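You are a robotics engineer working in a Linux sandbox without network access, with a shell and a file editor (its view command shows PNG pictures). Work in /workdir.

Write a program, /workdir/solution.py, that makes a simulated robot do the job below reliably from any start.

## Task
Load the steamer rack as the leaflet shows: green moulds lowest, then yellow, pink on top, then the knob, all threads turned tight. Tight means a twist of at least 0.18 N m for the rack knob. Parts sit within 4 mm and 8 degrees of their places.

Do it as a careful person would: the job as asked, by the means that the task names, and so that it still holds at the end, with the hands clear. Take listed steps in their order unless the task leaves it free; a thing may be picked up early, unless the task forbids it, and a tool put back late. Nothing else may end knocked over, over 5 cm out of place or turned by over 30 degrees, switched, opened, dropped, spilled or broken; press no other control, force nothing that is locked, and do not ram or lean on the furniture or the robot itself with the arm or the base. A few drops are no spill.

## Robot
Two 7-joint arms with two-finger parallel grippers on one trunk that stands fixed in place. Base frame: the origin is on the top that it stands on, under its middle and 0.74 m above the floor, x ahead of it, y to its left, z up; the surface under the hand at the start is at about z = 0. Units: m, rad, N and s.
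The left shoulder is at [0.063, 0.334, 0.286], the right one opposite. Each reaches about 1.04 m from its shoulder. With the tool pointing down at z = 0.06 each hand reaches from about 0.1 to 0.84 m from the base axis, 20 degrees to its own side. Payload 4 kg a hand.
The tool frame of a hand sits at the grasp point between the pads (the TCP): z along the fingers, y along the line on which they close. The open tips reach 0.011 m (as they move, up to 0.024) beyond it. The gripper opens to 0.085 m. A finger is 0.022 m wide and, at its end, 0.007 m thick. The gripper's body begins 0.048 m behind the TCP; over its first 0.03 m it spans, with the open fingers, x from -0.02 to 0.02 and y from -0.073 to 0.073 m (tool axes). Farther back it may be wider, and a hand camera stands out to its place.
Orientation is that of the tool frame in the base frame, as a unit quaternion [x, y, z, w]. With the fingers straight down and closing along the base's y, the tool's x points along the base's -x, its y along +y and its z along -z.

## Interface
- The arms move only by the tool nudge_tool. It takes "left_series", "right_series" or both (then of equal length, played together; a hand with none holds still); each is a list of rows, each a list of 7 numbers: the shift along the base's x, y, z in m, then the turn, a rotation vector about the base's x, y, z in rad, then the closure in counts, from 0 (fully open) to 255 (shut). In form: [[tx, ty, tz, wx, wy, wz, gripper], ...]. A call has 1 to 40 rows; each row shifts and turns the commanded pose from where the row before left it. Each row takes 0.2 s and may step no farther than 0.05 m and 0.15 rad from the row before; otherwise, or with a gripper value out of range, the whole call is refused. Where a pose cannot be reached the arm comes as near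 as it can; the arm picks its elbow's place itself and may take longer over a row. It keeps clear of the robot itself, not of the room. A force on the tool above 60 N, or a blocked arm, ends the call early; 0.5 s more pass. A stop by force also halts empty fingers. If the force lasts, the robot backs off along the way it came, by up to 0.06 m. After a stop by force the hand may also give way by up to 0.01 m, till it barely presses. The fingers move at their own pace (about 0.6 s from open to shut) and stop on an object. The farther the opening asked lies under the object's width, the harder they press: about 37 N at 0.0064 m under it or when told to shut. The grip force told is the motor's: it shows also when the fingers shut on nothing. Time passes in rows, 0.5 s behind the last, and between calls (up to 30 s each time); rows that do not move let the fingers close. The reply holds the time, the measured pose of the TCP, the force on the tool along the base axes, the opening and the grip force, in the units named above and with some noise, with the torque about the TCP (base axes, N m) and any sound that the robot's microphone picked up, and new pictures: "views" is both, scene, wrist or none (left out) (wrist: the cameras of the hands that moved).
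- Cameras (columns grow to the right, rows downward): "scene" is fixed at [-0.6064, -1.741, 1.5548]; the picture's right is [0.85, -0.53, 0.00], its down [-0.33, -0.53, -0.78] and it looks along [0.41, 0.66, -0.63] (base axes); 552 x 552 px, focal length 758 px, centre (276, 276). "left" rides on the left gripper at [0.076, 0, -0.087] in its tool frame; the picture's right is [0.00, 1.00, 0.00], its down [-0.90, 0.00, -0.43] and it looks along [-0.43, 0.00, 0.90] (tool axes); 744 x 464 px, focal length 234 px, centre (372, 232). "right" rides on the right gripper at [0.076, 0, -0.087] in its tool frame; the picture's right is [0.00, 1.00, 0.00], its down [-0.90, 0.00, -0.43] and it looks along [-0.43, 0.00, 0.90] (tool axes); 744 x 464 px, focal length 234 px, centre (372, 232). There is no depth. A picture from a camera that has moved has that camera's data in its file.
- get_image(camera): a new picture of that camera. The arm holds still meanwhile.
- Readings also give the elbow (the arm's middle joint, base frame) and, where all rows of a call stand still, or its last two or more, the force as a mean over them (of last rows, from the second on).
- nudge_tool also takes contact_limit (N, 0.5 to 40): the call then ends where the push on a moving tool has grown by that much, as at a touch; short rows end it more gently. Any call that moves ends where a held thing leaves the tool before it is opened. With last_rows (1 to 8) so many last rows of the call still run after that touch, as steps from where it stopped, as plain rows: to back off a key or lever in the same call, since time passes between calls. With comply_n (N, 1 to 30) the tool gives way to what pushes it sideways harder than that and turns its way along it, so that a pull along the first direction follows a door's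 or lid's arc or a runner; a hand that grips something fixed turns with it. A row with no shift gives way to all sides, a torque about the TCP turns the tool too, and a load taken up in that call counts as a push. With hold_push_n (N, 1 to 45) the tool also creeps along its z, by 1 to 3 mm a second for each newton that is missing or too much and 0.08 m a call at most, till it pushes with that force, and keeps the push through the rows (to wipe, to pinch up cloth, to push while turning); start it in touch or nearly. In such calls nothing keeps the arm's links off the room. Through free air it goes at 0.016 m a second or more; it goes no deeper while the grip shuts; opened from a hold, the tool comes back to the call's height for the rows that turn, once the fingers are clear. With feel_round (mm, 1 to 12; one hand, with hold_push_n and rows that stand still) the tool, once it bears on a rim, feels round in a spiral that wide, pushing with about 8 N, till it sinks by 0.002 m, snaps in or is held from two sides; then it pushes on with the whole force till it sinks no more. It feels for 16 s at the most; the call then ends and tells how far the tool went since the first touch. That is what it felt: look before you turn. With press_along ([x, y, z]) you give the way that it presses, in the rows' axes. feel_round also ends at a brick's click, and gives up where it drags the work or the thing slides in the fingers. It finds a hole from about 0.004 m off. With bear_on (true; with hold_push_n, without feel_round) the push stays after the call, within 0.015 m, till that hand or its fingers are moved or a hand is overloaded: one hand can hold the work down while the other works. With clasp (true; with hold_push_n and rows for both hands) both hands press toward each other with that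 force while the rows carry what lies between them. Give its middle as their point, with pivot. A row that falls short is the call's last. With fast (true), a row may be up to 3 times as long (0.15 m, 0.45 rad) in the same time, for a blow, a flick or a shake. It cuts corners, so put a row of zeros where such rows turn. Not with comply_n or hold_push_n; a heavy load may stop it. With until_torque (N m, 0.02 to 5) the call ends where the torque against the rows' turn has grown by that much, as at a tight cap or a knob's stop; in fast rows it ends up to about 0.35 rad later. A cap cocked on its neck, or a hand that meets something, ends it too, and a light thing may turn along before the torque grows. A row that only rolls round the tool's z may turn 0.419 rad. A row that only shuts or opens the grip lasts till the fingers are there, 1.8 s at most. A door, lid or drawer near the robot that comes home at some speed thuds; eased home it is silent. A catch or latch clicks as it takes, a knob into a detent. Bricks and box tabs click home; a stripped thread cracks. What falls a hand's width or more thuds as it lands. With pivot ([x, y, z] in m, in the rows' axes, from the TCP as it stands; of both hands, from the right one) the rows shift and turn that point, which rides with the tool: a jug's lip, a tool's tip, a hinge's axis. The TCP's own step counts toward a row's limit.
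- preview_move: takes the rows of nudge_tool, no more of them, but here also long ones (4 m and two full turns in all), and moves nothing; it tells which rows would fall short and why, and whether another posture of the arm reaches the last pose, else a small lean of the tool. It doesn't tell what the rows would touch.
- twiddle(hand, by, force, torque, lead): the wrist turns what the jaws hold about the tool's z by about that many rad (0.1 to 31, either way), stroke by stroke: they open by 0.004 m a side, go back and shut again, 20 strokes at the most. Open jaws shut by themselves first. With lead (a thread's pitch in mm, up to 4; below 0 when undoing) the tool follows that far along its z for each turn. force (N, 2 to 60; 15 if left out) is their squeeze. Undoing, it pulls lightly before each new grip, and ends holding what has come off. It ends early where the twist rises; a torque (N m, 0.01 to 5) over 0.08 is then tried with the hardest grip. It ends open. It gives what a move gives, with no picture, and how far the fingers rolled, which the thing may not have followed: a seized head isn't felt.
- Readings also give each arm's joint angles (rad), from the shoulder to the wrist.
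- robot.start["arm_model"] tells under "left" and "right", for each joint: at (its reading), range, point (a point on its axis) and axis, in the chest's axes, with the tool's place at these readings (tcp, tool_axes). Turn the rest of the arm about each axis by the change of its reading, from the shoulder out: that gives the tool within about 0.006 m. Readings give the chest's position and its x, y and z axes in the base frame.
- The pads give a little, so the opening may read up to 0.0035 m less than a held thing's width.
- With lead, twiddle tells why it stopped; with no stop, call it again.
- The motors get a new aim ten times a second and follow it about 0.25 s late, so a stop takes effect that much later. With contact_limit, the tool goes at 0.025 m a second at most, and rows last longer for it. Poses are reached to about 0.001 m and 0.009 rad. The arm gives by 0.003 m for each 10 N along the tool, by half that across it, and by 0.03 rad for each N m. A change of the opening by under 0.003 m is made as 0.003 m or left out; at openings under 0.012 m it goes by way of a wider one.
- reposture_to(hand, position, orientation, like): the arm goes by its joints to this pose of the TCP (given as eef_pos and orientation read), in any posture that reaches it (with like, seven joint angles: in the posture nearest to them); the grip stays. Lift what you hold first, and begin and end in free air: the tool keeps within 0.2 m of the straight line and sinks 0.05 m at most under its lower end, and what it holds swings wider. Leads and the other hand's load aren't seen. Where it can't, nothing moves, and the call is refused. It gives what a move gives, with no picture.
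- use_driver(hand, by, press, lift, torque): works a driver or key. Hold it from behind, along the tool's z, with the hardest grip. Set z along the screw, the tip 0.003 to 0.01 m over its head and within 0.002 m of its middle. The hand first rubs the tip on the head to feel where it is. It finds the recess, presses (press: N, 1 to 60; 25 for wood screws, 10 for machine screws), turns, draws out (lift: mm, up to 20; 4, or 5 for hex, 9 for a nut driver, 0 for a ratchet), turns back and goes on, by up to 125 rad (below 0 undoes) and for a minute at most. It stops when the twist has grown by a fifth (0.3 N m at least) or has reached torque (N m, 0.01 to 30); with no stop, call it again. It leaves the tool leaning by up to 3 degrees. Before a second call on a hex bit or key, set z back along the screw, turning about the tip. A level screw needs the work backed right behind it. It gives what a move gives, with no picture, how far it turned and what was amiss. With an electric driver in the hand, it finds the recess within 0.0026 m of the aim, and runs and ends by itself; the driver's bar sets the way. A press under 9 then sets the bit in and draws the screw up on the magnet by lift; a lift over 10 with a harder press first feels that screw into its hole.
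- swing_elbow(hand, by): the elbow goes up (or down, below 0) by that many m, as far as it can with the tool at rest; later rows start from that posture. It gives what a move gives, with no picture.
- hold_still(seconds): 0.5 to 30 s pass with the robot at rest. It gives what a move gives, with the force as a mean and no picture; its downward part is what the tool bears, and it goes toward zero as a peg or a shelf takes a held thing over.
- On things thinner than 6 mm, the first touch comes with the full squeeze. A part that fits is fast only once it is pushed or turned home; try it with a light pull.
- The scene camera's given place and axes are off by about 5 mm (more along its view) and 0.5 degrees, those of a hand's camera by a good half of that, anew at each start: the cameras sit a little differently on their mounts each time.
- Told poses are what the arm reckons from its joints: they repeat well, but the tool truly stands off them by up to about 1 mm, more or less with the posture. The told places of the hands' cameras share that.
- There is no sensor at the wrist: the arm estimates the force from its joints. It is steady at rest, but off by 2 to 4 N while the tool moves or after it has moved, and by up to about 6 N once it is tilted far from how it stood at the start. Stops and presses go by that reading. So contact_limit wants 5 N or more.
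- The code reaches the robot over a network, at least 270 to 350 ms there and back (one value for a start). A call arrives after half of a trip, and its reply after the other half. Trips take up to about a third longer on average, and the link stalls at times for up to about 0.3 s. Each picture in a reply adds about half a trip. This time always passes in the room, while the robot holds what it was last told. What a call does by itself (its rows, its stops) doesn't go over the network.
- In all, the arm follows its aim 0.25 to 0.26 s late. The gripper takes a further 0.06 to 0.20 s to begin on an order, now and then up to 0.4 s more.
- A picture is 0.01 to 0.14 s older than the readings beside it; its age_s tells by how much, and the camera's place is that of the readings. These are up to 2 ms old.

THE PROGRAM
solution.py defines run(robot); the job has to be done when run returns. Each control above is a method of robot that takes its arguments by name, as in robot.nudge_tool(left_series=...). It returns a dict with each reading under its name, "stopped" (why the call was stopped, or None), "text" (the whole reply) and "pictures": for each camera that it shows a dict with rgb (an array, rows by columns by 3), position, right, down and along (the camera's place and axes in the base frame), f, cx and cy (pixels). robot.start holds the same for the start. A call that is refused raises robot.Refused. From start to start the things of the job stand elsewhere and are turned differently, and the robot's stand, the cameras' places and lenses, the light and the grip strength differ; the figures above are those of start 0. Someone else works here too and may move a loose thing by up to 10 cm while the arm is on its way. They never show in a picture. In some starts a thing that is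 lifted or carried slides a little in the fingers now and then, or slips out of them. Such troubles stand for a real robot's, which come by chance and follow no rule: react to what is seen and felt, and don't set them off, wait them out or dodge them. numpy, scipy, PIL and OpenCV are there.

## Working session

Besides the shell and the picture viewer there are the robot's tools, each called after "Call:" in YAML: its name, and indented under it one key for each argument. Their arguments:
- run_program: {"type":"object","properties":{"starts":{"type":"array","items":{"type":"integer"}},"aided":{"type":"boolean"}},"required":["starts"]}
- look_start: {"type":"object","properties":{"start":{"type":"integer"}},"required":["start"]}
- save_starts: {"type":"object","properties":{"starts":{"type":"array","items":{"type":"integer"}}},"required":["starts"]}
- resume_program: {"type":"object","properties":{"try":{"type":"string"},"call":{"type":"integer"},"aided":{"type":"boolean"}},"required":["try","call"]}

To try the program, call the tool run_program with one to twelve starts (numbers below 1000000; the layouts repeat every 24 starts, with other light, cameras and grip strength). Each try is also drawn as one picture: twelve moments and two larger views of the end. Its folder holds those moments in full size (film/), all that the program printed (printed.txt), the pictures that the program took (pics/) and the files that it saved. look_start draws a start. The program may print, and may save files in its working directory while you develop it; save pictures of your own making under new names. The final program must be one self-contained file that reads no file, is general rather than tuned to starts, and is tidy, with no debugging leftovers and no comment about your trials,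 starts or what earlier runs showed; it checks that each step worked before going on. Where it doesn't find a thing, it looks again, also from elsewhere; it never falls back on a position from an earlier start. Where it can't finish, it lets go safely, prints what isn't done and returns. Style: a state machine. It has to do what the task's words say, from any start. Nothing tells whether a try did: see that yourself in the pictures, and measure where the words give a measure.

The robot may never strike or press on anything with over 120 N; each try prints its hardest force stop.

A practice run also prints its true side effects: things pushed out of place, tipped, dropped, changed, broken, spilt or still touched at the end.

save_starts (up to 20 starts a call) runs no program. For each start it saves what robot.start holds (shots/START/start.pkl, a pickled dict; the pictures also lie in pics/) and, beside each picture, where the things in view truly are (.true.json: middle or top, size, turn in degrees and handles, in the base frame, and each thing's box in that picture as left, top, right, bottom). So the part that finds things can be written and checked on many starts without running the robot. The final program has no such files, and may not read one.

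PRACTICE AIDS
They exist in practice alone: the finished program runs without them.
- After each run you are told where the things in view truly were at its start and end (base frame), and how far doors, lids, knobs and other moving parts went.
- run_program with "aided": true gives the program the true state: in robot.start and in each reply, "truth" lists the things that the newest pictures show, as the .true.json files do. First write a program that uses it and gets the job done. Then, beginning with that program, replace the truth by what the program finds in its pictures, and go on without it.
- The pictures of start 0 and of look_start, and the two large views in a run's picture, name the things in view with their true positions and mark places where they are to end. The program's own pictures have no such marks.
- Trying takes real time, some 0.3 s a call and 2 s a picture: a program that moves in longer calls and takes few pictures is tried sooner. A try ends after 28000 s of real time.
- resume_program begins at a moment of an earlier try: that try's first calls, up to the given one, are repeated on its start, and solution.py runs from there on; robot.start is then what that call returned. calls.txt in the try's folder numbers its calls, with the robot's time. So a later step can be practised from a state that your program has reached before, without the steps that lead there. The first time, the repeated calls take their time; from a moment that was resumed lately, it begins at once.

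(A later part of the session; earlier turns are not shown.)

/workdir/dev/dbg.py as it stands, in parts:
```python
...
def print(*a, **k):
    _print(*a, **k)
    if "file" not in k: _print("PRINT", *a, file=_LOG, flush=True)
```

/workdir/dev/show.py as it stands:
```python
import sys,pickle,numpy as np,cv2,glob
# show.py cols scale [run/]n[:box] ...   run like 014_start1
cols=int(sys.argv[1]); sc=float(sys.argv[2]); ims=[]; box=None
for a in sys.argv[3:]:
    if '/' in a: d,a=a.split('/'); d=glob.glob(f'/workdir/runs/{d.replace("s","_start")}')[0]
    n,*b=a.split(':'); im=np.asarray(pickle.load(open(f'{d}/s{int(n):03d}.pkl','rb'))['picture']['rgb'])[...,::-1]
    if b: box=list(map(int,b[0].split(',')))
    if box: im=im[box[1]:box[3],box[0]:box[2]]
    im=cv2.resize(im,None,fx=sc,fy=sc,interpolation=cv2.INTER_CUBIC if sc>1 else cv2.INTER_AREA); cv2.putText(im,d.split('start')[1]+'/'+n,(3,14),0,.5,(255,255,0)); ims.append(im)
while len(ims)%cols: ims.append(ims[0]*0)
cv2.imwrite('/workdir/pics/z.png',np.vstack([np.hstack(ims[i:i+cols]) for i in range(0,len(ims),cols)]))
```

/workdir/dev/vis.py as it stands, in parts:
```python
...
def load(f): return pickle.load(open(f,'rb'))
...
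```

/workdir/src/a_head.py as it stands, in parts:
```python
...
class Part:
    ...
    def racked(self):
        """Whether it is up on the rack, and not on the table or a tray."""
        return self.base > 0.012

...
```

Call:
run_program:
  starts: [0,1,2,4,7,12,20,25]
  aided: true

```text
start 0: the program crashed; ended at 94 s after 28 calls; force stops 0; side effects: none; picture: runs/031_start0/film.png
truly, at the start (base frame, m): steamer rack foot middle [0.248, -0.143, 0.081], turned -149.0 degrees; steamer plate middle [0.258, 0.217, 0.014], turned -90.0 degrees; green cake mould middle [0.308, -0.39, 0.021], turned -90.0 degrees; green cake mould middle [0.23, -0.312, 0.021], turned -90.0 degrees; green cake mould middle [0.386, -0.468, 0.021], turned -90.0 degrees; rack spacer middle [0.371, 0.358, 0.013], turned -156.0 degrees; steamer plate middle [0.258, 0.053, 0.014], turned -90.0 degrees; yellow cake mould middle [0.091, -0.436, 0.017], turned -104.0 degrees; yellow cake mould middle [0.308, -0.312, 0.021], turned -90.0 degrees; yellow cake mould middle [0.386, -0.39, 0.021], turned -90.0 degrees; rack spacer middle [0.434, 0.363, 0.013], turned 168.0 degrees; steamer plate middle [0.399, 0.135, 0.014], turned -90.0 degrees; pink cake mould middle [0.214, -0.451, 0.021], turned 169.0 degrees; pink cake mould middle [0.308, -0.468, 0.021], turned -90.0 degrees; pink cake mould middle [0.386, -0.312, 0.021], turned -90.0 degrees; rack knob middle [0.397, -0.123, 0.02], turned 35.0 degrees
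truly, at the end (base frame, m): steamer rack foot middle [0.248, -0.143, 0.081], turned -149.0 degrees; steamer plate middle [0.258, 0.217, 0.014], turned -90.0 degrees; green cake mould middle [0.308, -0.39, 0.021], turned -90.0 degrees; green cake mould middle [0.23, -0.312, 0.021], turned -90.0 degrees; green cake mould middle [0.386, -0.468, 0.021], turned -90.0 degrees; rack spacer middle [0.371, 0.358, 0.013], turned -156.0 degrees; steamer plate middle [0.258, 0.053, 0.014], turned -90.0 degrees; yellow cake mould middle [0.091, -0.436, 0.017], turned -104.0 degrees; yellow cake mould middle [0.308, -0.312, 0.021], turned -90.0 degrees; yellow cake mould middle [0.386, -0.39, 0.021], turned -90.0 degrees; rack spacer middle [0.434, 0.363, 0.013], turned 168.0 degrees; steamer plate middle [0.399, 0.135, 0.014], turned -90.0 degrees; pink cake mould middle [0.214, -0.451, 0.021], turned 169.0 degrees; pink cake mould middle [0.308, -0.468, 0.021], turned -90.0 degrees; pink cake mould middle [0.386, -0.312, 0.021], turned -90.0 degrees; rack knob middle [0.397, -0.123, 0.02], turned 35.0 degrees
Traceback (most recent call last):
  File "solution.py", line 1870, in run
    job.way = job.direct(arms[:1], [part], [replace(part)], 20)
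              ~~~~~~~~~~^^^^^^^^^^^^^^^^^^^^^^^^^^^^^^^^^^^^^^^
  File "solution.py", line 1490, in direct
    return next(filter(None, ways), None)
  File "solution.py", line 1488, in <genexpr>
    ways = (arm.way_to(islice(transfer_aims(arm, part, goals, self.posts(part), patience), 8), self.posts(), 2 * patience)
            ~~~~~~~~~~^^^^^^^^^^^^^^^^^^^^^^^^^^^^^^^^^^^^^^^^^^^^^^^^^^^^^^^^^^^^^^^^^^^^^^^^^^^^^^^^^^^^^^^^^^^^^^^^^^^^
  File "solution.py", line 673, in way_to
    for aim in aims:
               ^^^^
  File "solution.py", line 1260, in transfer_aims
    pairs, tried = [pair for goal in goals for pair in grip_pairs(arm, part, goal, posts)], Counter()
                                                       ~~~~~~~~~~^^^^^^^^^^^^^^^^^^^^^^^^
  File "solution.py", line 1248, in grip_pairs
    rolls = [wound, roll] + [roll + arm.winding(-STROKE)] * (goal.kind == "knob" and goal.racked)
                            ~~~~~~~~~~~~~~~~~~~~~~~~~~~~~~^~~~~~~~~~~~~~~~~~~~~~~~~~~~~~~~~~~~~~~
TypeError: can't multiply sequence by non-int of type 'numpy.bool'

start 1: the program crashed; ended at 116 s after 45 calls; force stops 0; side effects: none; picture: runs/031_start1/film.png
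truly, at the start (base frame, m): steamer rack foot middle [0.193, -0.212, 0.081], turned 100.0 degrees; steamer plate middle [0.196, 0.164, 0.014], turned -90.0 degrees; green cake mould middle [0.258, -0.44, 0.021], turned -90.0 degrees; green cake mould middle [0.186, -0.341, 0.021], turned -92.0 degrees; green cake mould middle [0.336, -0.518, 0.021], turned -90.0 degrees; rack spacer middle [0.409, 0.287, 0.013], turned -148.0 degrees; steamer plate middle [0.196, 0.0, 0.014], turned -90.0 degrees; yellow cake mould middle [0.18, -0.518, 0.021], turned -90.0 degrees; yellow cake mould middle [0.258, -0.362, 0.021], turned -90.0 degrees; yellow cake mould middle [0.336, -0.44, 0.021], turned -90.0 degrees; rack spacer middle [0.32, 0.287, 0.013], turned -126.0 degrees; steamer plate middle [0.337, 0.082, 0.014], turned -90.0 degrees; pink cake mould middle [-0.012, -0.425, 0.017], turned 56.0 degrees; pink cake mould middle [0.258, -0.518, 0.021], turned -90.0 degrees; pink cake mould middle [0.336, -0.362, 0.021], turned -90.0 degrees; rack knob middle [0.372, -0.223, 0.02], turned 148.0 degrees
truly, at the end (base frame, m): steamer rack foot middle [0.193, -0.212, 0.081], turned 100.0 degrees; steamer plate middle [0.196, 0.164, 0.014], turned -90.0 degrees; green cake mould middle [0.258, -0.44, 0.021], turned -90.0 degrees; green cake mould middle [0.186, -0.341, 0.021], turned -92.0 degrees; green cake mould middle [0.336, -0.518, 0.021], turned -90.0 degrees; rack spacer middle [0.486, 0.273, 0.013], turned -147.0 degrees; steamer plate middle [0.196, 0.0, 0.014], turned -90.0 degrees; yellow cake mould middle [0.18, -0.518, 0.021], turned -90.0 degrees; yellow cake mould middle [0.258, -0.362, 0.021], turned -90.0 degrees; yellow cake mould middle [0.336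, -0.44, 0.021], turned -90.0 degrees; rack spacer middle [0.318, 0.285, 0.013], turned -140.0 degrees; steamer plate middle [0.337, 0.082, 0.014], turned -90.0 degrees; pink cake mould middle [-0.012, -0.425, 0.017], turned 56.0 degrees; pink cake mould middle [0.258, -0.518, 0.021], turned -90.0 degrees; pink cake mould middle [0.336, -0.362, 0.021], turned -90.0 degrees; rack knob middle [0.372, -0.223, 0.02], turned 148.0 degrees
trouble spacer the spacer is not in the fingers
spacer h 0.08 lean 0.0 from [0.32  0.286] 0.0 -> ([0.318, 0.285, 0.013], 0, -140.0)
Traceback (most recent call last):
  File "solution.py", line 1870, in run
    job.way = job.direct(arms[:1], [part], [replace(part)], 20)
              ~~~~~~~~~~^^^^^^^^^^^^^^^^^^^^^^^^^^^^^^^^^^^^^^^
  File "solution.py", line 1490, in direct
    return next(filter(None, ways), None)
  File "solution.py", line 1488, in <genexpr>
    ways = (arm.way_to(islice(transfer_aims(arm, part, goals, self.posts(part), patience), 8), self.posts(), 2 * patience)
            ~~~~~~~~~~^^^^^^^^^^^^^^^^^^^^^^^^^^^^^^^^^^^^^^^^^^^^^^^^^^^^^^^^^^^^^^^^^^^^^^^^^^^^^^^^^^^^^^^^^^^^^^^^^^^^
  File "solution.py", line 673, in way_to
    for aim in aims:
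               ^^^^
  File "solution.py", line 1260, in transfer_aims
    pairs, tried = [pair for goal in goals for pair in grip_pairs(arm, part, goal, posts)], Counter()
                                                       ~~~~~~~~~~^^^^^^^^^^^^^^^^^^^^^^^^
  File "solution.py", line 1248, in grip_pairs
    rolls = [wound, roll] + [roll + arm.winding(-STROKE)] * (goal.kind == "knob" and goal.racked)
                            ~~~~~~~~~~~~~~~~~~~~~~~~~~~~~~^~~~~~~~~~~~~~~~~~~~~~~~~~~~~~~~~~~~~~~
TypeError: can't multiply sequence by non-int of type 'numpy.bool'

start 2: the program crashed; ended at 52 s after 23 calls; force stops 0; side effects: none; picture: runs/031_start2/film.png
truly, at the start (base frame, m): steamer rack foot middle [0.239, -0.014, 0.081], turned 89.0 degrees; steamer plate middle [0.208, 0.367, 0.014], turned -90.0 degrees; green cake mould middle [0.241, -0.235, 0.021], turned 6.0 degrees; green cake mould middle [0.336, -0.318, 0.021], turned -90.0 degrees; rack spacer middle [0.23, 0.492, 0.013], turned -102.0 degrees; steamer plate middle [0.208, 0.203, 0.014], turned -90.0 degrees; yellow cake mould middle [0.18, -0.318, 0.021], turned -90.0 degrees; yellow cake mould middle [0.258, -0.162, 0.021], turned -90.0 degrees; yellow cake mould middle [0.336, -0.24, 0.021], turned -90.0 degrees; rack spacer middle [0.354, 0.506, 0.013], turned 25.0 degrees; steamer plate middle [0.349, 0.285, 0.014], turned -90.0 degrees; pink cake mould middle [-0.003, -0.23, 0.017], turned -125.0 degrees; pink cake mould middle [0.258, -0.318, 0.021], turned -90.0 degrees; pink cake mould middle [0.336, -0.162, 0.021], turned -90.0 degrees; rack knob middle [0.373, 0.134, 0.024], turned 131.0 degrees; steamer leaflet middle [0.497, -0.348, 0.133], turned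 -89.0 degrees
truly, at the end (base frame, m): steamer rack foot middle [0.239, -0.014, 0.081], turned 89.0 degrees; steamer plate middle [0.208, 0.367, 0.014], turned -90.0 degrees; green cake mould middle [0.241, -0.235, 0.021], turned 6.0 degrees; green cake mould middle [0.18, -0.162, 0.021], turned -90.0 degrees; green cake mould middle [0.336, -0.318, 0.021], turned -90.0 degrees; rack spacer middle [0.23, 0.492, 0.013], turned -102.0 degrees; steamer plate middle [0.208, 0.203, 0.014], turned -90.0 degrees; yellow cake mould middle [0.18, -0.318, 0.021], turned -90.0 degrees; yellow cake mould middle [0.258, -0.162, 0.021], turned -90.0 degrees; yellow cake mould middle [0.336, -0.24, 0.021], turned -90.0 degrees; rack spacer middle [0.354, 0.506, 0.013], turned 25.0 degrees; steamer plate middle [0.349, 0.285, 0.014], turned -90.0 degrees; pink cake mould middle [-0.003, -0.23, 0.017], turned -125.0 degrees; pink cake mould middle [0.258, -0.318, 0.021], turned -90.0 degrees; pink cake mould middle [0.336, -0.162, 0.021], turned -90.0 degrees; rack knob middle [0.373, 0.134, 0.024], turned 131.0 degrees
Traceback (most recent call last):
  File "solution.py", line 1870, in run
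    job.way = job.direct(arms[:1], [part], [replace(part)], 20)
              ~~~~~~~~~~^^^^^^^^^^^^^^^^^^^^^^^^^^^^^^^^^^^^^^^
  File "solution.py", line 1490, in direct
    return next(filter(None, ways), None)
  File "solution.py", line 1488, in <genexpr>
    ways = (arm.way_to(islice(transfer_aims(arm, part, goals, self.posts(part), patience), 8), self.posts(), 2 * patience)
            ~~~~~~~~~~^^^^^^^^^^^^^^^^^^^^^^^^^^^^^^^^^^^^^^^^^^^^^^^^^^^^^^^^^^^^^^^^^^^^^^^^^^^^^^^^^^^^^^^^^^^^^^^^^^^^
  File "solution.py", line 673, in way_to
    for aim in aims:
               ^^^^
  File "solution.py", line 1260, in transfer_aims
    pairs, tried = [pair for goal in goals for pair in grip_pairs(arm, part, goal, posts)], Counter()
                                                       ~~~~~~~~~~^^^^^^^^^^^^^^^^^^^^^^^^
  File "solution.py", line 1248, in grip_pairs
    rolls = [wound, roll] + [roll + arm.winding(-STROKE)] * (goal.kind == "knob" and goal.racked)
                            ~~~~~~~~~~~~~~~~~~~~~~~~~~~~~~^~~~~~~~~~~~~~~~~~~~~~~~~~~~~~~~~~~~~~~
TypeError: can't multiply sequence by non-int of type 'numpy.bool'

start 4: the program crashed; ended at 114 s after 36 calls; force stops 0; side effects: none; picture: runs/031_start4/film.png
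truly, at the start (base frame, m): steamer rack foot middle [0.3, -0.139, 0.081], turned -94.0 degrees; steamer plate middle [0.251, 0.221, 0.014], turned -89.0 degrees; green cake mould middle [0.308, -0.39, 0.021], turned -90.0 degrees; green cake mould middle [0.216, -0.288, 0.021], turned 11.0 degrees; green cake mould middle [0.386, -0.468, 0.021], turned -90.0 degrees; rack spacer middle [0.406, 0.29, 0.017], turned 124.0 degrees; steamer plate middle [0.253, 0.057, 0.014], turned -89.0 degrees; yellow cake mould middle [0.063, -0.492, 0.017], turned -8.0 degrees; yellow cake mould middle [0.308, -0.312, 0.021], turned -90.0 degrees; yellow cake mould middle [0.386, -0.39, 0.021], turned -90.0 degrees; rack spacer middle [0.346, 0.354, 0.013], turned 1.0 degrees; steamer plate middle [0.393, 0.14, 0.014], turned -89.0 degrees; pink cake mould middle [0.23, -0.39, 0.021], turned -90.0 degrees; pink cake mould middle [0.308, -0.468, 0.021], turned -90.0 degrees; pink cake mould middle [0.386, -0.312, 0.021], turned -90.0 degrees; rack knob middle [0.425, -0.129, 0.02], turned 108.0 degrees
truly, at the end (base frame, m): steamer rack foot middle [0.3, -0.139, 0.081], turned -94.0 degrees; steamer plate middle [0.251, 0.221, 0.014], turned -89.0 degrees; green cake mould middle [0.308, -0.39, 0.021], turned -90.0 degrees; green cake mould middle [0.216, -0.288, 0.021], turned 11.0 degrees; green cake mould middle [0.386, -0.468, 0.021], turned -90.0 degrees; rack spacer middle [0.405, 0.29, 0.017], turned 113.0 degrees; steamer plate middle [0.253, 0.057, 0.014], turned -89.0 degrees; yellow cake mould middle [0.063, -0.492, 0.017], turned -8.0 degrees; yellow cake mould middle [0.308, -0.312, 0.021], turned -90.0 degrees; yellow cake mould middle [0.386, -0.39,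 0.021], turned -90.0 degrees; rack spacer middle [0.346, 0.354, 0.013], turned 1.0 degrees; steamer plate middle [0.393, 0.14, 0.014], turned -89.0 degrees; pink cake mould middle [0.23, -0.39, 0.021], turned -90.0 degrees; pink cake mould middle [0.308, -0.468, 0.021], turned -90.0 degrees; pink cake mould middle [0.386, -0.312, 0.021], turned -90.0 degrees; rack knob middle [0.425, -0.129, 0.02], turned 108.0 degrees
spacer h 0.13 lean 0.0 from [0.405 0.288] 0.004 -> ([0.405, 0.29, 0.017], 0, 113.0)
Traceback (most recent call last):
  File "solution.py", line 1870, in run
    job.way = job.direct(arms[:1], [part], [replace(part)], 20)
              ~~~~~~~~~~^^^^^^^^^^^^^^^^^^^^^^^^^^^^^^^^^^^^^^^
  File "solution.py", line 1490, in direct
    return next(filter(None, ways), None)
  File "solution.py", line 1488, in <genexpr>
    ways = (arm.way_to(islice(transfer_aims(arm, part, goals, self.posts(part), patience), 8), self.posts(), 2 * patience)
            ~~~~~~~~~~^^^^^^^^^^^^^^^^^^^^^^^^^^^^^^^^^^^^^^^^^^^^^^^^^^^^^^^^^^^^^^^^^^^^^^^^^^^^^^^^^^^^^^^^^^^^^^^^^^^^
  File "solution.py", line 673, in way_to
    for aim in aims:
               ^^^^
  File "solution.py", line 1260, in transfer_aims
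    pairs, tried = [pair for goal in goals for pair in grip_pairs(arm, part, goal, posts)], Counter()
                                                       ~~~~~~~~~~^^^^^^^^^^^^^^^^^^^^^^^^
  File "solution.py", line 1248, in grip_pairs
    rolls = [wound, roll] + [roll + arm.winding(-STROKE)] * (goal.kind == "knob" and goal.racked)
                            ~~~~~~~~~~~~~~~~~~~~~~~~~~~~~~^~~~~~~~~~~~~~~~~~~~~~~~~~~~~~~~~~~~~~~
TypeError: can't multiply sequence by non-int of type 'numpy.bool'

start 7: the program crashed; ended at 45 s after 16 calls; force stops 0; side effects: none; picture: runs/031_start7/film.png
truly, at the start (base frame, m): steamer rack foot middle [0.404, 0.001, 0.081], turned -52.0 degrees; steamer plate middle [0.308, 0.367, 0.014], turned -90.0 degrees; green cake mould middle [0.358, -0.24, 0.021], turned -90.0 degrees; green cake mould middle [0.28, -0.162, 0.021], turned -90.0 degrees; green cake mould middle [0.452, -0.311, 0.021], turned 166.0 degrees; rack spacer middle [0.358, 0.537, 0.013], turned -117.0 degrees; steamer plate middle [0.308, 0.203, 0.014], turned -90.0 degrees; yellow cake mould middle [0.28, -0.318, 0.021], turned -90.0 degrees; yellow cake mould middle [0.358, -0.162, 0.021], turned -90.0 degrees; yellow cake mould middle [0.436, -0.24, 0.021], turned -90.0 degrees; rack spacer middle [0.504, 0.497, 0.013], turned -67.0 degrees; steamer plate middle [0.449, 0.285, 0.014], turned -90.0 degrees; pink cake mould middle [0.272, -0.235, 0.021], turned -7.0 degrees; pink cake mould middle [0.358, -0.318, 0.021], turned -90.0 degrees; pink cake mould middle [0.459, -0.154, 0.021], turned -38.0 degrees; rack knob middle [0.463, 0.165, 0.024], turned -90.0 degrees
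truly, at the end (base frame, m): steamer rack foot middle [0.404, 0.001, 0.081], turned -52.0 degrees; steamer plate middle [0.308, 0.367, 0.014], turned -90.0 degrees; green cake mould middle [0.358, -0.24, 0.021], turned -90.0 degrees; green cake mould middle [0.28, -0.162, 0.021], turned -90.0 degrees; green cake mould middle [0.452, -0.311, 0.021], turned 166.0 degrees; rack spacer middle [0.358, 0.537, 0.013], turned -117.0 degrees; steamer plate middle [0.308, 0.203, 0.014], turned -90.0 degrees; yellow cake mould middle [0.28, -0.318, 0.021], turned -90.0 degrees; yellow cake mould middle [0.358, -0.162, 0.021], turned -90.0 degrees; yellow cake mould middle [0.436, -0.24, 0.021], turned -90.0 degrees; rack spacer middle [0.504, 0.497, 0.013], turned -67.0 degrees; steamer plate middle [0.449, 0.285, 0.014], turned -90.0 degrees; pink cake mould middle [0.272, -0.235, 0.021], turned -7.0 degrees; pink cake mould middle [0.358, -0.318, 0.021], turned -90.0 degrees; pink cake mould middle [0.459, -0.154, 0.021], turned -38.0 degrees; rack knob middle [0.463, 0.165, 0.024], turned -90.0 degrees
Traceback (most recent call last):
  File "solution.py", line 1870, in run
    job.way = job.direct(arms[:1], [part], [replace(part)], 20)
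              ~~~~~~~~~~^^^^^^^^^^^^^^^^^^^^^^^^^^^^^^^^^^^^^^^
  File "solution.py", line 1490, in direct
    return next(filter(None, ways), None)
  File "solution.py", line 1488, in <genexpr>
    ways = (arm.way_to(islice(transfer_aims(arm, part, goals, self.posts(part), patience), 8), self.posts(), 2 * patience)
            ~~~~~~~~~~^^^^^^^^^^^^^^^^^^^^^^^^^^^^^^^^^^^^^^^^^^^^^^^^^^^^^^^^^^^^^^^^^^^^^^^^^^^^^^^^^^^^^^^^^^^^^^^^^^^^
  File "solution.py", line 673, in way_to
    for aim in aims:
               ^^^^
  File "solution.py", line 1260, in transfer_aims
    pairs, tried = [pair for goal in goals for pair in grip_pairs(arm, part, goal, posts)], Counter()
                                                       ~~~~~~~~~~^^^^^^^^^^^^^^^^^^^^^^^^
  File "solution.py", line 1248, in grip_pairs
    rolls = [wound, roll] + [roll + arm.winding(-STROKE)] * (goal.kind == "knob" and goal.racked)
                            ~~~~~~~~~~~~~~~~~~~~~~~~~~~~~~^~~~~~~~~~~~~~~~~~~~~~~~~~~~~~~~~~~~~~~
TypeError: can't multiply sequence by non-int of type 'numpy.bool'

start 12: the program crashed; ended at 43 s after 17 calls; force stops 0; side effects: none; picture: runs/031_start12/film.png
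truly, at the start (base frame, m): steamer rack foot middle [0.291, 0.006, 0.081], turned -71.0 degrees; steamer plate middle [0.308, 0.367, 0.014], turned -90.0 degrees; green cake mould middle [0.371, -0.237, 0.021], turned -91.0 degrees; green cake mould middle [0.294, -0.158, 0.021], turned -91.0 degrees; green cake mould middle [0.448, -0.316, 0.021], turned -91.0 degrees; rack spacer middle [0.446, 0.415, 0.017], turned -41.0 degrees; steamer plate middle [0.308, 0.203, 0.014], turned -90.0 degrees; yellow cake mould middle [0.089, -0.232, 0.017], turned -86.0 degrees; yellow cake mould middle [0.372, -0.159, 0.021], turned -91.0 degrees; yellow cake mould middle [0.449, -0.238, 0.021], turned -91.0 degrees; rack spacer middle [0.412, 0.49, 0.013], turned -160.0 degrees; steamer plate middle [0.449, 0.285, 0.014], turned -90.0 degrees; pink cake mould middle [0.184, -0.212, 0.017], turned -117.0 degrees; pink cake mould middle [0.37, -0.315, 0.021], turned -91.0 degrees; pink cake mould middle [0.45, -0.16, 0.021], turned -91.0 degrees; rack knob middle [0.463, 0.165, 0.024], turned -90.0 degrees
truly, at the end (base frame, m): steamer rack foot middle [0.291, 0.006, 0.081], turned -71.0 degrees; steamer plate middle [0.308, 0.367, 0.014], turned -90.0 degrees; green cake mould middle [0.371, -0.237, 0.021], turned -91.0 degrees; green cake mould middle [0.294, -0.158, 0.021], turned -91.0 degrees; green cake mould middle [0.448, -0.316, 0.021], turned -91.0 degrees; rack spacer middle [0.446, 0.415, 0.017], turned -41.0 degrees; steamer plate middle [0.308, 0.203, 0.014], turned -90.0 degrees; yellow cake mould middle [0.089, -0.232, 0.017], turned -86.0 degrees; yellow cake mould middle [0.372, -0.159, 0.021], turned -91.0 degrees; yellow cake mould middle [0.449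, -0.238, 0.021], turned -91.0 degrees; rack spacer middle [0.412, 0.49, 0.013], turned -160.0 degrees; steamer plate middle [0.449, 0.285, 0.014], turned -90.0 degrees; pink cake mould middle [0.184, -0.212, 0.017], turned -117.0 degrees; pink cake mould middle [0.37, -0.315, 0.021], turned -91.0 degrees; pink cake mould middle [0.45, -0.16, 0.021], turned -91.0 degrees; rack knob middle [0.463, 0.165, 0.024], turned -90.0 degrees
Traceback (most recent call last):
  File "solution.py", line 1870, in run
    job.way = job.direct(arms[:1], [part], [replace(part)], 20)
              ~~~~~~~~~~^^^^^^^^^^^^^^^^^^^^^^^^^^^^^^^^^^^^^^^
  File "solution.py", line 1490, in direct
    return next(filter(None, ways), None)
  File "solution.py", line 1488, in <genexpr>
    ways = (arm.way_to(islice(transfer_aims(arm, part, goals, self.posts(part), patience), 8), self.posts(), 2 * patience)
            ~~~~~~~~~~^^^^^^^^^^^^^^^^^^^^^^^^^^^^^^^^^^^^^^^^^^^^^^^^^^^^^^^^^^^^^^^^^^^^^^^^^^^^^^^^^^^^^^^^^^^^^^^^^^^^
  File "solution.py", line 673, in way_to
    for aim in aims:
               ^^^^
  File "solution.py", line 1260, in transfer_aims
    pairs, tried = [pair for goal in goals for pair in grip_pairs(arm, part, goal, posts)], Counter()
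                                                       ~~~~~~~~~~^^^^^^^^^^^^^^^^^^^^^^^^
  File "solution.py", line 1248, in grip_pairs
    rolls = [wound, roll] + [roll + arm.winding(-STROKE)] * (goal.kind == "knob" and goal.racked)
                            ~~~~~~~~~~~~~~~~~~~~~~~~~~~~~~^~~~~~~~~~~~~~~~~~~~~~~~~~~~~~~~~~~~~~~
TypeError: can't multiply sequence by non-int of type 'numpy.bool'

start 20: the program crashed; ended at 80 s after 25 calls; force stops 0; side effects: none; picture: runs/031_start20/film.png
truly, at the start (base frame, m): steamer rack foot middle [0.261, 0.006, 0.081], turned 17.0 degrees; steamer plate middle [0.258, 0.367, 0.014], turned -90.0 degrees; green cake mould middle [0.308, -0.24, 0.021], turned -90.0 degrees; green cake mould middle [0.386, -0.318, 0.021], turned -90.0 degrees; rack spacer middle [0.279, 0.511, 0.013], turned 95.0 degrees; steamer plate middle [0.258, 0.203, 0.014], turned -90.0 degrees; yellow cake mould middle [0.308, -0.162, 0.021], turned -90.0 degrees; yellow cake mould middle [0.407, -0.241, 0.021], turned -129.0 degrees; rack spacer middle [0.394, 0.384, 0.017], turned 87.0 degrees; steamer plate middle [0.399, 0.285, 0.014], turned -90.0 degrees; pink cake mould middle [0.23, -0.24, 0.021], turned -90.0 degrees; pink cake mould middle [0.308, -0.318, 0.021], turned -90.0 degrees; pink cake mould middle [0.386, -0.162, 0.021], turned -90.0 degrees; rack knob middle [0.384, 0.162, 0.024], turned -9.0 degrees; steamer leaflet middle [0.562, -0.32, 0.133], turned -91.0 degrees; mould tray middle [0.308, -0.24, 0.007], turned -90.0 degrees
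truly, at the end (base frame, m): steamer rack foot middle [0.261, 0.006, 0.081], turned 17.0 degrees; steamer plate middle [0.258, 0.367, 0.014], turned -90.0 degrees; green cake mould middle [0.308, -0.24, 0.021], turned -90.0 degrees; green cake mould middle [0.211, -0.154, 0.021], turned 153.0 degrees; green cake mould middle [0.386, -0.318, 0.021], turned -90.0 degrees; rack spacer middle [0.279, 0.511, 0.013], turned 95.0 degrees; steamer plate middle [0.258, 0.203, 0.014], turned -90.0 degrees; yellow cake mould middle [0.093, -0.225, 0.017], turned -176.0 degrees; yellow cake mould middle [0.308, -0.162, 0.021], turned -90.0 degrees; yellow cake mould middle [0.407, -0.241, 0.021], turned -129.0 degrees; rack spacer middle [0.394, 0.384, 0.017], turned 87.0 degrees; steamer plate middle [0.399, 0.285, 0.014], turned -90.0 degrees; pink cake mould middle [0.23, -0.24, 0.021], turned -90.0 degrees; pink cake mould middle [0.308, -0.318, 0.021], turned -90.0 degrees; pink cake mould middle [0.386, -0.162, 0.021], turned -90.0 degrees; rack knob middle [0.384, 0.162, 0.024], turned -9.0 degrees
Traceback (most recent call last):
  File "solution.py", line 1870, in run
    job.way = job.direct(arms[:1], [part], [replace(part)], 20)
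              ~~~~~~~~~~^^^^^^^^^^^^^^^^^^^^^^^^^^^^^^^^^^^^^^^
  File "solution.py", line 1490, in direct
    return next(filter(None, ways), None)
  File "solution.py", line 1488, in <genexpr>
    ways = (arm.way_to(islice(transfer_aims(arm, part, goals, self.posts(part), patience), 8), self.posts(), 2 * patience)
            ~~~~~~~~~~^^^^^^^^^^^^^^^^^^^^^^^^^^^^^^^^^^^^^^^^^^^^^^^^^^^^^^^^^^^^^^^^^^^^^^^^^^^^^^^^^^^^^^^^^^^^^^^^^^^^
  File "solution.py", line 673, in way_to
    for aim in aims:
               ^^^^
  File "solution.py", line 1260, in transfer_aims
    pairs, tried = [pair for goal in goals for pair in grip_pairs(arm, part, goal, posts)], Counter()
                                                       ~~~~~~~~~~^^^^^^^^^^^^^^^^^^^^^^^^
  File "solution.py", line 1248, in grip_pairs
    rolls = [wound, roll] + [roll + arm.winding(-STROKE)] * (goal.kind == "knob" and goal.racked)
                            ~~~~~~~~~~~~~~~~~~~~~~~~~~~~~~^~~~~~~~~~~~~~~~~~~~~~~~~~~~~~~~~~~~~~~
TypeError: can't multiply sequence by non-int of type 'numpy.bool'

start 25: the program crashed; ended at 129 s after 46 calls; force stops 0; side effects: none; picture: runs/031_start25/film.png
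truly, at the start (base frame, m): steamer rack foot middle [0.193, -0.212, 0.081], turned 100.0 degrees; steamer plate middle [0.196, 0.164, 0.014], turned -90.0 degrees; green cake mould middle [0.258, -0.44, 0.021], turned -90.0 degrees; green cake mould middle [0.186, -0.341, 0.021], turned -92.0 degrees; green cake mould middle [0.336, -0.518, 0.021], turned -90.0 degrees; rack spacer middle [0.409, 0.287, 0.013], turned -148.0 degrees; steamer plate middle [0.196, 0.0, 0.014], turned -90.0 degrees; yellow cake mould middle [0.18, -0.518, 0.021], turned -90.0 degrees; yellow cake mould middle [0.258, -0.362, 0.021], turned -90.0 degrees; yellow cake mould middle [0.336, -0.44, 0.021], turned -90.0 degrees; rack spacer middle [0.32, 0.287, 0.013], turned -126.0 degrees; steamer plate middle [0.337, 0.082, 0.014], turned -90.0 degrees; pink cake mould middle [-0.012, -0.425, 0.017], turned 56.0 degrees; pink cake mould middle [0.258, -0.518, 0.021], turned -90.0 degrees; pink cake mould middle [0.336, -0.362, 0.021], turned -90.0 degrees; rack knob middle [0.372, -0.223, 0.02], turned 148.0 degrees
truly, at the end (base frame, m): steamer rack foot middle [0.193, -0.212, 0.081], turned 100.0 degrees; steamer plate middle [0.196, 0.164, 0.014], turned -90.0 degrees; green cake mould middle [0.258, -0.44, 0.021], turned -90.0 degrees; green cake mould middle [0.186, -0.341, 0.021], turned -92.0 degrees; green cake mould middle [0.336, -0.518, 0.021], turned -90.0 degrees; rack spacer middle [0.349, 0.276, 0.013], turned -147.0 degrees; steamer plate middle [0.196, 0.0, 0.014], turned -90.0 degrees; yellow cake mould middle [0.18, -0.518, 0.021], turned -90.0 degrees; yellow cake mould middle [0.258, -0.362, 0.021], turned -90.0 degrees; yellow cake mould middle [0.336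, -0.44, 0.021], turned -90.0 degrees; rack spacer middle [0.32, 0.286, 0.013], turned -144.0 degrees; steamer plate middle [0.337, 0.082, 0.014], turned -90.0 degrees; pink cake mould middle [-0.012, -0.425, 0.017], turned 56.0 degrees; pink cake mould middle [0.258, -0.518, 0.021], turned -90.0 degrees; pink cake mould middle [0.336, -0.362, 0.021], turned -90.0 degrees; rack knob middle [0.372, -0.223, 0.02], turned 148.0 degrees
spacer h 0.09 lean 0.0 from [0.322 0.287] 0.0 -> ([0.32, 0.286, 0.013], 0, -144.0)
trouble spacer the spacer is not where it was
Traceback (most recent call last):
  File "solution.py", line 1870, in run
    job.way = job.direct(arms[:1], [part], [replace(part)], 20)
              ~~~~~~~~~~^^^^^^^^^^^^^^^^^^^^^^^^^^^^^^^^^^^^^^^
  File "solution.py", line 1490, in direct
    return next(filter(None, ways), None)
  File "solution.py", line 1488, in <genexpr>
    ways = (arm.way_to(islice(transfer_aims(arm, part, goals, self.posts(part), patience), 8), self.posts(), 2 * patience)
            ~~~~~~~~~~^^^^^^^^^^^^^^^^^^^^^^^^^^^^^^^^^^^^^^^^^^^^^^^^^^^^^^^^^^^^^^^^^^^^^^^^^^^^^^^^^^^^^^^^^^^^^^^^^^^^
  File "solution.py", line 673, in way_to
    for aim in aims:
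               ^^^^
  File "solution.py", line 1260, in transfer_aims
    pairs, tried = [pair for goal in goals for pair in grip_pairs(arm, part, goal, posts)], Counter()
                                                       ~~~~~~~~~~^^^^^^^^^^^^^^^^^^^^^^^^
  File "solution.py", line 1248, in grip_pairs
    rolls = [wound, roll] + [roll + arm.winding(-STROKE)] * (goal.kind == "knob" and goal.racked)
                            ~~~~~~~~~~~~~~~~~~~~~~~~~~~~~~^~~~~~~~~~~~~~~~~~~~~~~~~~~~~~~~~~~~~~~
TypeError: can't multiply sequence by non-int of type 'numpy.bool'
```

```bash
cd /workdir && sed -i 's/        return self.base > 0.012$/        return bool(self.base > 0.012)/' src/a_head.py && cat src/*.py dev/dbg.py dev/e13.py > solution.py
```

```text
(no output)
```

Call:
run_program:
  starts: [7,12]
  aided: true

```text
start 7: the program ran to its end; ended at 311 s after 149 calls; force stops 0; side effects: none; picture: runs/032_start7/film.png
truly, at the start (base frame, m): steamer rack foot middle [0.404, 0.001, 0.081], turned -52.0 degrees; steamer plate middle [0.308, 0.367, 0.014], turned -90.0 degrees; green cake mould middle [0.358, -0.24, 0.021], turned -90.0 degrees; green cake mould middle [0.28, -0.162, 0.021], turned -90.0 degrees; green cake mould middle [0.452, -0.311, 0.021], turned 166.0 degrees; rack spacer middle [0.358, 0.537, 0.013], turned -117.0 degrees; steamer plate middle [0.308, 0.203, 0.014], turned -90.0 degrees; yellow cake mould middle [0.28, -0.318, 0.021], turned -90.0 degrees; yellow cake mould middle [0.358, -0.162, 0.021], turned -90.0 degrees; yellow cake mould middle [0.436, -0.24, 0.021], turned -90.0 degrees; rack spacer middle [0.504, 0.497, 0.013], turned -67.0 degrees; steamer plate middle [0.449, 0.285,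 0.014], turned -90.0 degrees; pink cake mould middle [0.272, -0.235, 0.021], turned -7.0 degrees; pink cake mould middle [0.358, -0.318, 0.021], turned -90.0 degrees; pink cake mould middle [0.459, -0.154, 0.021], turned -38.0 degrees; rack knob middle [0.463, 0.165, 0.024], turned -90.0 degrees
truly, at the end (base frame, m): steamer rack foot middle [0.404, 0.001, 0.081], turned -52.0 degrees; steamer plate middle [0.308, 0.367, 0.014], turned -90.0 degrees; green cake mould middle [0.358, -0.24, 0.021], turned -90.0 degrees; green cake mould middle [0.258, -0.177, 0.021], turned -98.0 degrees; green cake mould middle [0.459, -0.29, 0.021], turned 165.0 degrees; rack spacer middle [0.358, 0.537, 0.013], turned -97.0 degrees; steamer plate middle [0.308, 0.203, 0.014], turned -89.0 degrees; yellow cake mould middle [0.282, -0.331, 0.021], turned -96.0 degrees; yellow cake mould middle [0.339, -0.179, 0.021], turned -97.0 degrees; yellow cake mould middle [0.436, -0.24, 0.021], turned -90.0 degrees; rack spacer middle [0.504, 0.496, 0.013], turned -80.0 degrees; steamer plate middle [0.449, 0.285, 0.014], turned -90.0 degrees; pink cake mould middle [0.275, -0.268, 0.021], turned 20.0 degrees; pink cake mould middle [0.358, -0.318, 0.021], turned -90.0 degrees; pink cake mould middle [0.459, -0.154, 0.021], turned -38.0 degrees; rack knob middle [0.463, 0.165, 0.024], turned -90.0 degrees
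knob h 0.09 lean 0.0 from [0.463 0.166] 0.004 -> ([0.463, 0.165, 0.024], 0, -90.0)
spacer h 0.13 lean 0.0 from [0.358 0.538] 0.0 -> ([0.358, 0.537, 0.013], 0, -97.0)
spacer h 0.06 lean 0.0 from [0.504 0.498] 0.0 -> ([0.504, 0.496, 0.013], 0, -80.0)
plate h 0.12 lean 0.0 from [0.308 0.204] 0.004 -> ([0.308, 0.203, 0.014], 0, -89.0)
green mould h 0.10 lean 0.6 from [ 0.28  -0.161] 0.004 -> ([0.259, -0.182, 0.021], 0, -98.0)
yellow mould h 0.09 lean 0.5 from [ 0.358 -0.162] 0.001 -> ([0.339, -0.179, 0.021], 0, -97.0)
pink mould h 0.10 lean 0.6 from [ 0.272 -0.234] 0.004 -> ([0.275, -0.268, 0.021], 180, 20.0)
green mould h 0.07 lean 0.3 from [ 0.452 -0.311] 0.004 -> ([0.459, -0.29, 0.021], 0, 165.0)

start 12: the program ran to its end; ended at 263 s after 128 calls; force stops 0; side effects: none; picture: runs/032_start12/film.png
truly, at the start (base frame, m): steamer rack foot middle [0.291, 0.006, 0.081], turned -71.0 degrees; steamer plate middle [0.308, 0.367, 0.014], turned -90.0 degrees; green cake mould middle [0.371, -0.237, 0.021], turned -91.0 degrees; green cake mould middle [0.294, -0.158, 0.021], turned -91.0 degrees; green cake mould middle [0.448, -0.316, 0.021], turned -91.0 degrees; rack spacer middle [0.446, 0.415, 0.017], turned -41.0 degrees; steamer plate middle [0.308, 0.203, 0.014], turned -90.0 degrees; yellow cake mould middle [0.089, -0.232, 0.017], turned -86.0 degrees; yellow cake mould middle [0.372, -0.159, 0.021], turned -91.0 degrees; yellow cake mould middle [0.449, -0.238, 0.021], turned -91.0 degrees; rack spacer middle [0.412, 0.49, 0.013], turned -160.0 degrees; steamer plate middle [0.449, 0.285, 0.014], turned -90.0 degrees; pink cake mould middle [0.184, -0.212, 0.017], turned -117.0 degrees; pink cake mould middle [0.37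, -0.315, 0.021], turned -91.0 degrees; pink cake mould middle [0.45, -0.16, 0.021], turned -91.0 degrees; rack knob middle [0.463, 0.165, 0.024], turned -90.0 degrees
truly, at the end (base frame, m): steamer rack foot middle [0.291, 0.006, 0.081], turned -71.0 degrees; steamer plate middle [0.308, 0.367, 0.014], turned -90.0 degrees; green cake mould middle [0.371, -0.237, 0.021], turned -91.0 degrees; green cake mould middle [0.294, -0.158, 0.021], turned -91.0 degrees; green cake mould middle [0.448, -0.316, 0.021], turned -91.0 degrees; rack spacer middle [0.446, 0.414, 0.017], turned -35.0 degrees; steamer plate middle [0.307, 0.203, 0.014], turned -90.0 degrees; yellow cake mould middle [0.075, -0.26, 0.017], turned -86.0 degrees; yellow cake mould middle [0.356, -0.141, 0.021], turned -97.0 degrees; yellow cake mould middle [0.449, -0.238, 0.021], turned -91.0 degrees; rack spacer middle [0.426, 0.48, 0.01], turned -112.0 degrees; steamer plate middle [0.449, 0.285, 0.014], turned -90.0 degrees; pink cake mould middle [0.184, -0.212, 0.017], turned -117.0 degrees; pink cake mould middle [0.37, -0.315, 0.021], turned -91.0 degrees; pink cake mould middle [0.434, -0.14, 0.021], turned -97.0 degrees; rack knob middle [0.462, 0.164, 0.024], turned -90.0 degrees
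knob h 0.12 lean 0.0 from [0.462 0.164] 0.004 -> ([0.462, 0.164, 0.024], 0, -90.0)
spacer h 0.07 lean 0.0 from [0.445 0.414] 0.004 -> ([0.446, 0.414, 0.017], 0, -35.0)
spacer h 0.08 lean 0.0 from [0.411 0.488] 0.0 -> ([0.426, 0.48, 0.01], 90, -112.0)
plate h 0.11 lean 0.0 from [0.307 0.202] 0.003 -> ([0.307, 0.203, 0.014], 0, -90.0)
trouble green mould the left arm has no room to go on
yellow mould h 0.07 lean 0.5 from [ 0.372 -0.159] 0.003 -> ([0.356, -0.141, 0.021], 0, -97.0)
pink mould h 0.07 lean 0.6 from [ 0.451 -0.161] 0.004 -> ([0.434, -0.14, 0.021], 0, -97.0)
yellow mould h 0.06 lean 0.3 from [ 0.09  -0.232] 0.001 -> ([0.075, -0.26, 0.017], 0, -86.0)
```

```bash
cd /workdir && python3 - <<'E'
import pickle,glob
for d in ('032_start7','032_start12'):
    for f in sorted(glob.glob(f'/workdir/runs/{d}/s*.pkl')):
        s=pickle.load(open(f,'rb')); t=[(x['name'],x['centre'],x['tilt']) for x in s['truth'] or [] if x.get('tilt',0)>20 and 'leaflet' not in x['name'] and 'towel' not in x['name']]
        if t: print(d,f[-7:-4],s['state'],[round(v,2) for v in s['picture']['position']],t)
E
```

```text
032_start7 026 dropped pink mould [np.float64(0.31), np.float64(-0.3), np.float64(0.25)] [('pink cake mould', [0.275, -0.268, 0.021], 180)]
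032_start7 027 dropped pink mould [np.float64(0.28), np.float64(-0.26), np.float64(0.3)] [('pink cake mould', [0.275, -0.268, 0.021], 180)]
032_start7 028 approach [np.float64(0.45), np.float64(-0.31), np.float64(0.2)] [('pink cake mould', [0.275, -0.268, 0.021], 180)]
032_start7 029 dropped green mould [np.float64(0.46), np.float64(-0.29), np.float64(0.23)] [('pink cake mould', [0.275, -0.268, 0.021], 180)]
032_start7 030 dropped green mould [np.float64(0.44), np.float64(-0.29), np.float64(0.24)] [('pink cake mould', [0.275, -0.268, 0.021], 180)]
032_start7 031 overview [np.float64(0.33), np.float64(-0.04), np.float64(0.36)] [('pink cake mould', [0.275, -0.268, 0.021], 180)]
032_start7 032 overview [np.float64(0.3), np.float64(-0.16), np.float64(0.36)] [('pink cake mould', [0.275, -0.268, 0.021], 180)]
032_start7 033 overview [np.float64(0.3), np.float64(-0.45), np.float64(0.36)] [('pink cake mould', [0.275, -0.268, 0.021], 180)]
032_start7 034 overview [np.float64(0.38), np.float64(0.22), np.float64(0.33)] [('pink cake mould', [0.275, -0.268, 0.021], 180)]
032_start7 035 overview [np.float64(0.32), np.float64(-0.05), np.float64(0.36)] [('pink cake mould', [0.275, -0.268, 0.021], 180)]
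032_start7 036 overview [np.float64(0.33), np.float64(0.25), np.float64(0.36)] [('pink cake mould', [0.275, -0.268, 0.021], 180)]
032_start12 014 dropped spacer [np.float64(0.43), np.float64(0.54), np.float64(0.22)] [('rack spacer', [0.426, 0.48, 0.01], 90)]
032_start12 015 dropped spacer [np.float64(0.42), np.float64(0.47), np.float64(0.25)] [('rack spacer', [0.426, 0.48, 0.01], 90)]
032_start12 016 approach [np.float64(0.31), np.float64(0.2), np.float64(0.18)] [('rack spacer', [0.426, 0.48, 0.01], 90)]
032_start12 017 dropped plate [np.float64(0.31), np.float64(0.26), np.float64(0.24)] [('rack spacer', [0.426, 0.48, 0.01], 90)]
032_start12 018 dropped plate [np.float64(0.32), np.float64(0.19), np.float64(0.29)] [('rack spacer', [0.426, 0.48, 0.01], 90)]
032_start12 019 approach [np.float64(0.37), np.float64(-0.16), np.float64(0.2)] [('rack spacer', [0.426, 0.48, 0.01], 90)]
032_start12 020 dropped yellow mould [np.float64(0.37), np.float64(-0.16), np.float64(0.24)] [('rack spacer', [0.426, 0.48, 0.01], 90)]
032_start12 021 dropped yellow mould [np.float64(0.36), np.float64(-0.14), np.float64(0.26)] [('rack spacer', [0.426, 0.48, 0.01], 90)]
032_start12 022 approach [np.float64(0.45), np.float64(-0.16), np.float64(0.2)] [('rack spacer', [0.426, 0.48, 0.01], 90)]
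032_start12 023 dropped pink mould [np.float64(0.45), np.float64(-0.17), np.float64(0.24)] [('rack spacer', [0.426, 0.48, 0.01], 90)]
032_start12 024 dropped pink mould [np.float64(0.45), np.float64(-0.14), np.float64(0.25)] [('rack spacer', [0.426, 0.48, 0.01], 90)]
032_start12 025 approach [np.float64(0.09), np.float64(-0.23), np.float64(0.21)] [('rack spacer', [0.426, 0.48, 0.01], 90)]
032_start12 026 dropped yellow mould [np.float64(0.12), np.float64(-0.18), np.float64(0.21)] [('rack spacer', [0.426, 0.48, 0.01], 90)]
032_start12 027 dropped yellow mould [np.float64(0.07), np.float64(-0.25), np.float64(0.29)] [('rack spacer', [0.426, 0.48, 0.01], 90)]
032_start12 028 overview [np.float64(0.33), np.float64(-0.04), np.float64(0.36)] [('rack spacer', [0.426, 0.48, 0.01], 90)]
032_start12 029 overview [np.float64(0.3), np.float64(-0.16), np.float64(0.36)] [('rack spacer', [0.426, 0.48, 0.01], 90)]
032_start12 030 overview [np.float64(0.3), np.float64(-0.45), np.float64(0.36)] [('rack spacer', [0.426, 0.48, 0.01], 90)]
032_start12 031 overview [np.float64(0.38), np.float64(0.22), np.float64(0.33)] [('rack spacer', [0.426, 0.48, 0.01], 90)]
032_start12 032 overview [np.float64(0.32), np.float64(-0.05), np.float64(0.36)] [('rack spacer', [0.426, 0.48, 0.01], 90)]
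032_start12 033 overview [np.float64(0.33), np.float64(0.25), np.float64(0.36)] [('rack spacer', [0.426, 0.48, 0.01], 90)]
```

```bash
cd /workdir && rm -f pics/z.png && python3 dev/show.py 3 1.6 032s7/26:220,0,540,240 27 30 032s12/14 15 31
```

```text
(no output)
```

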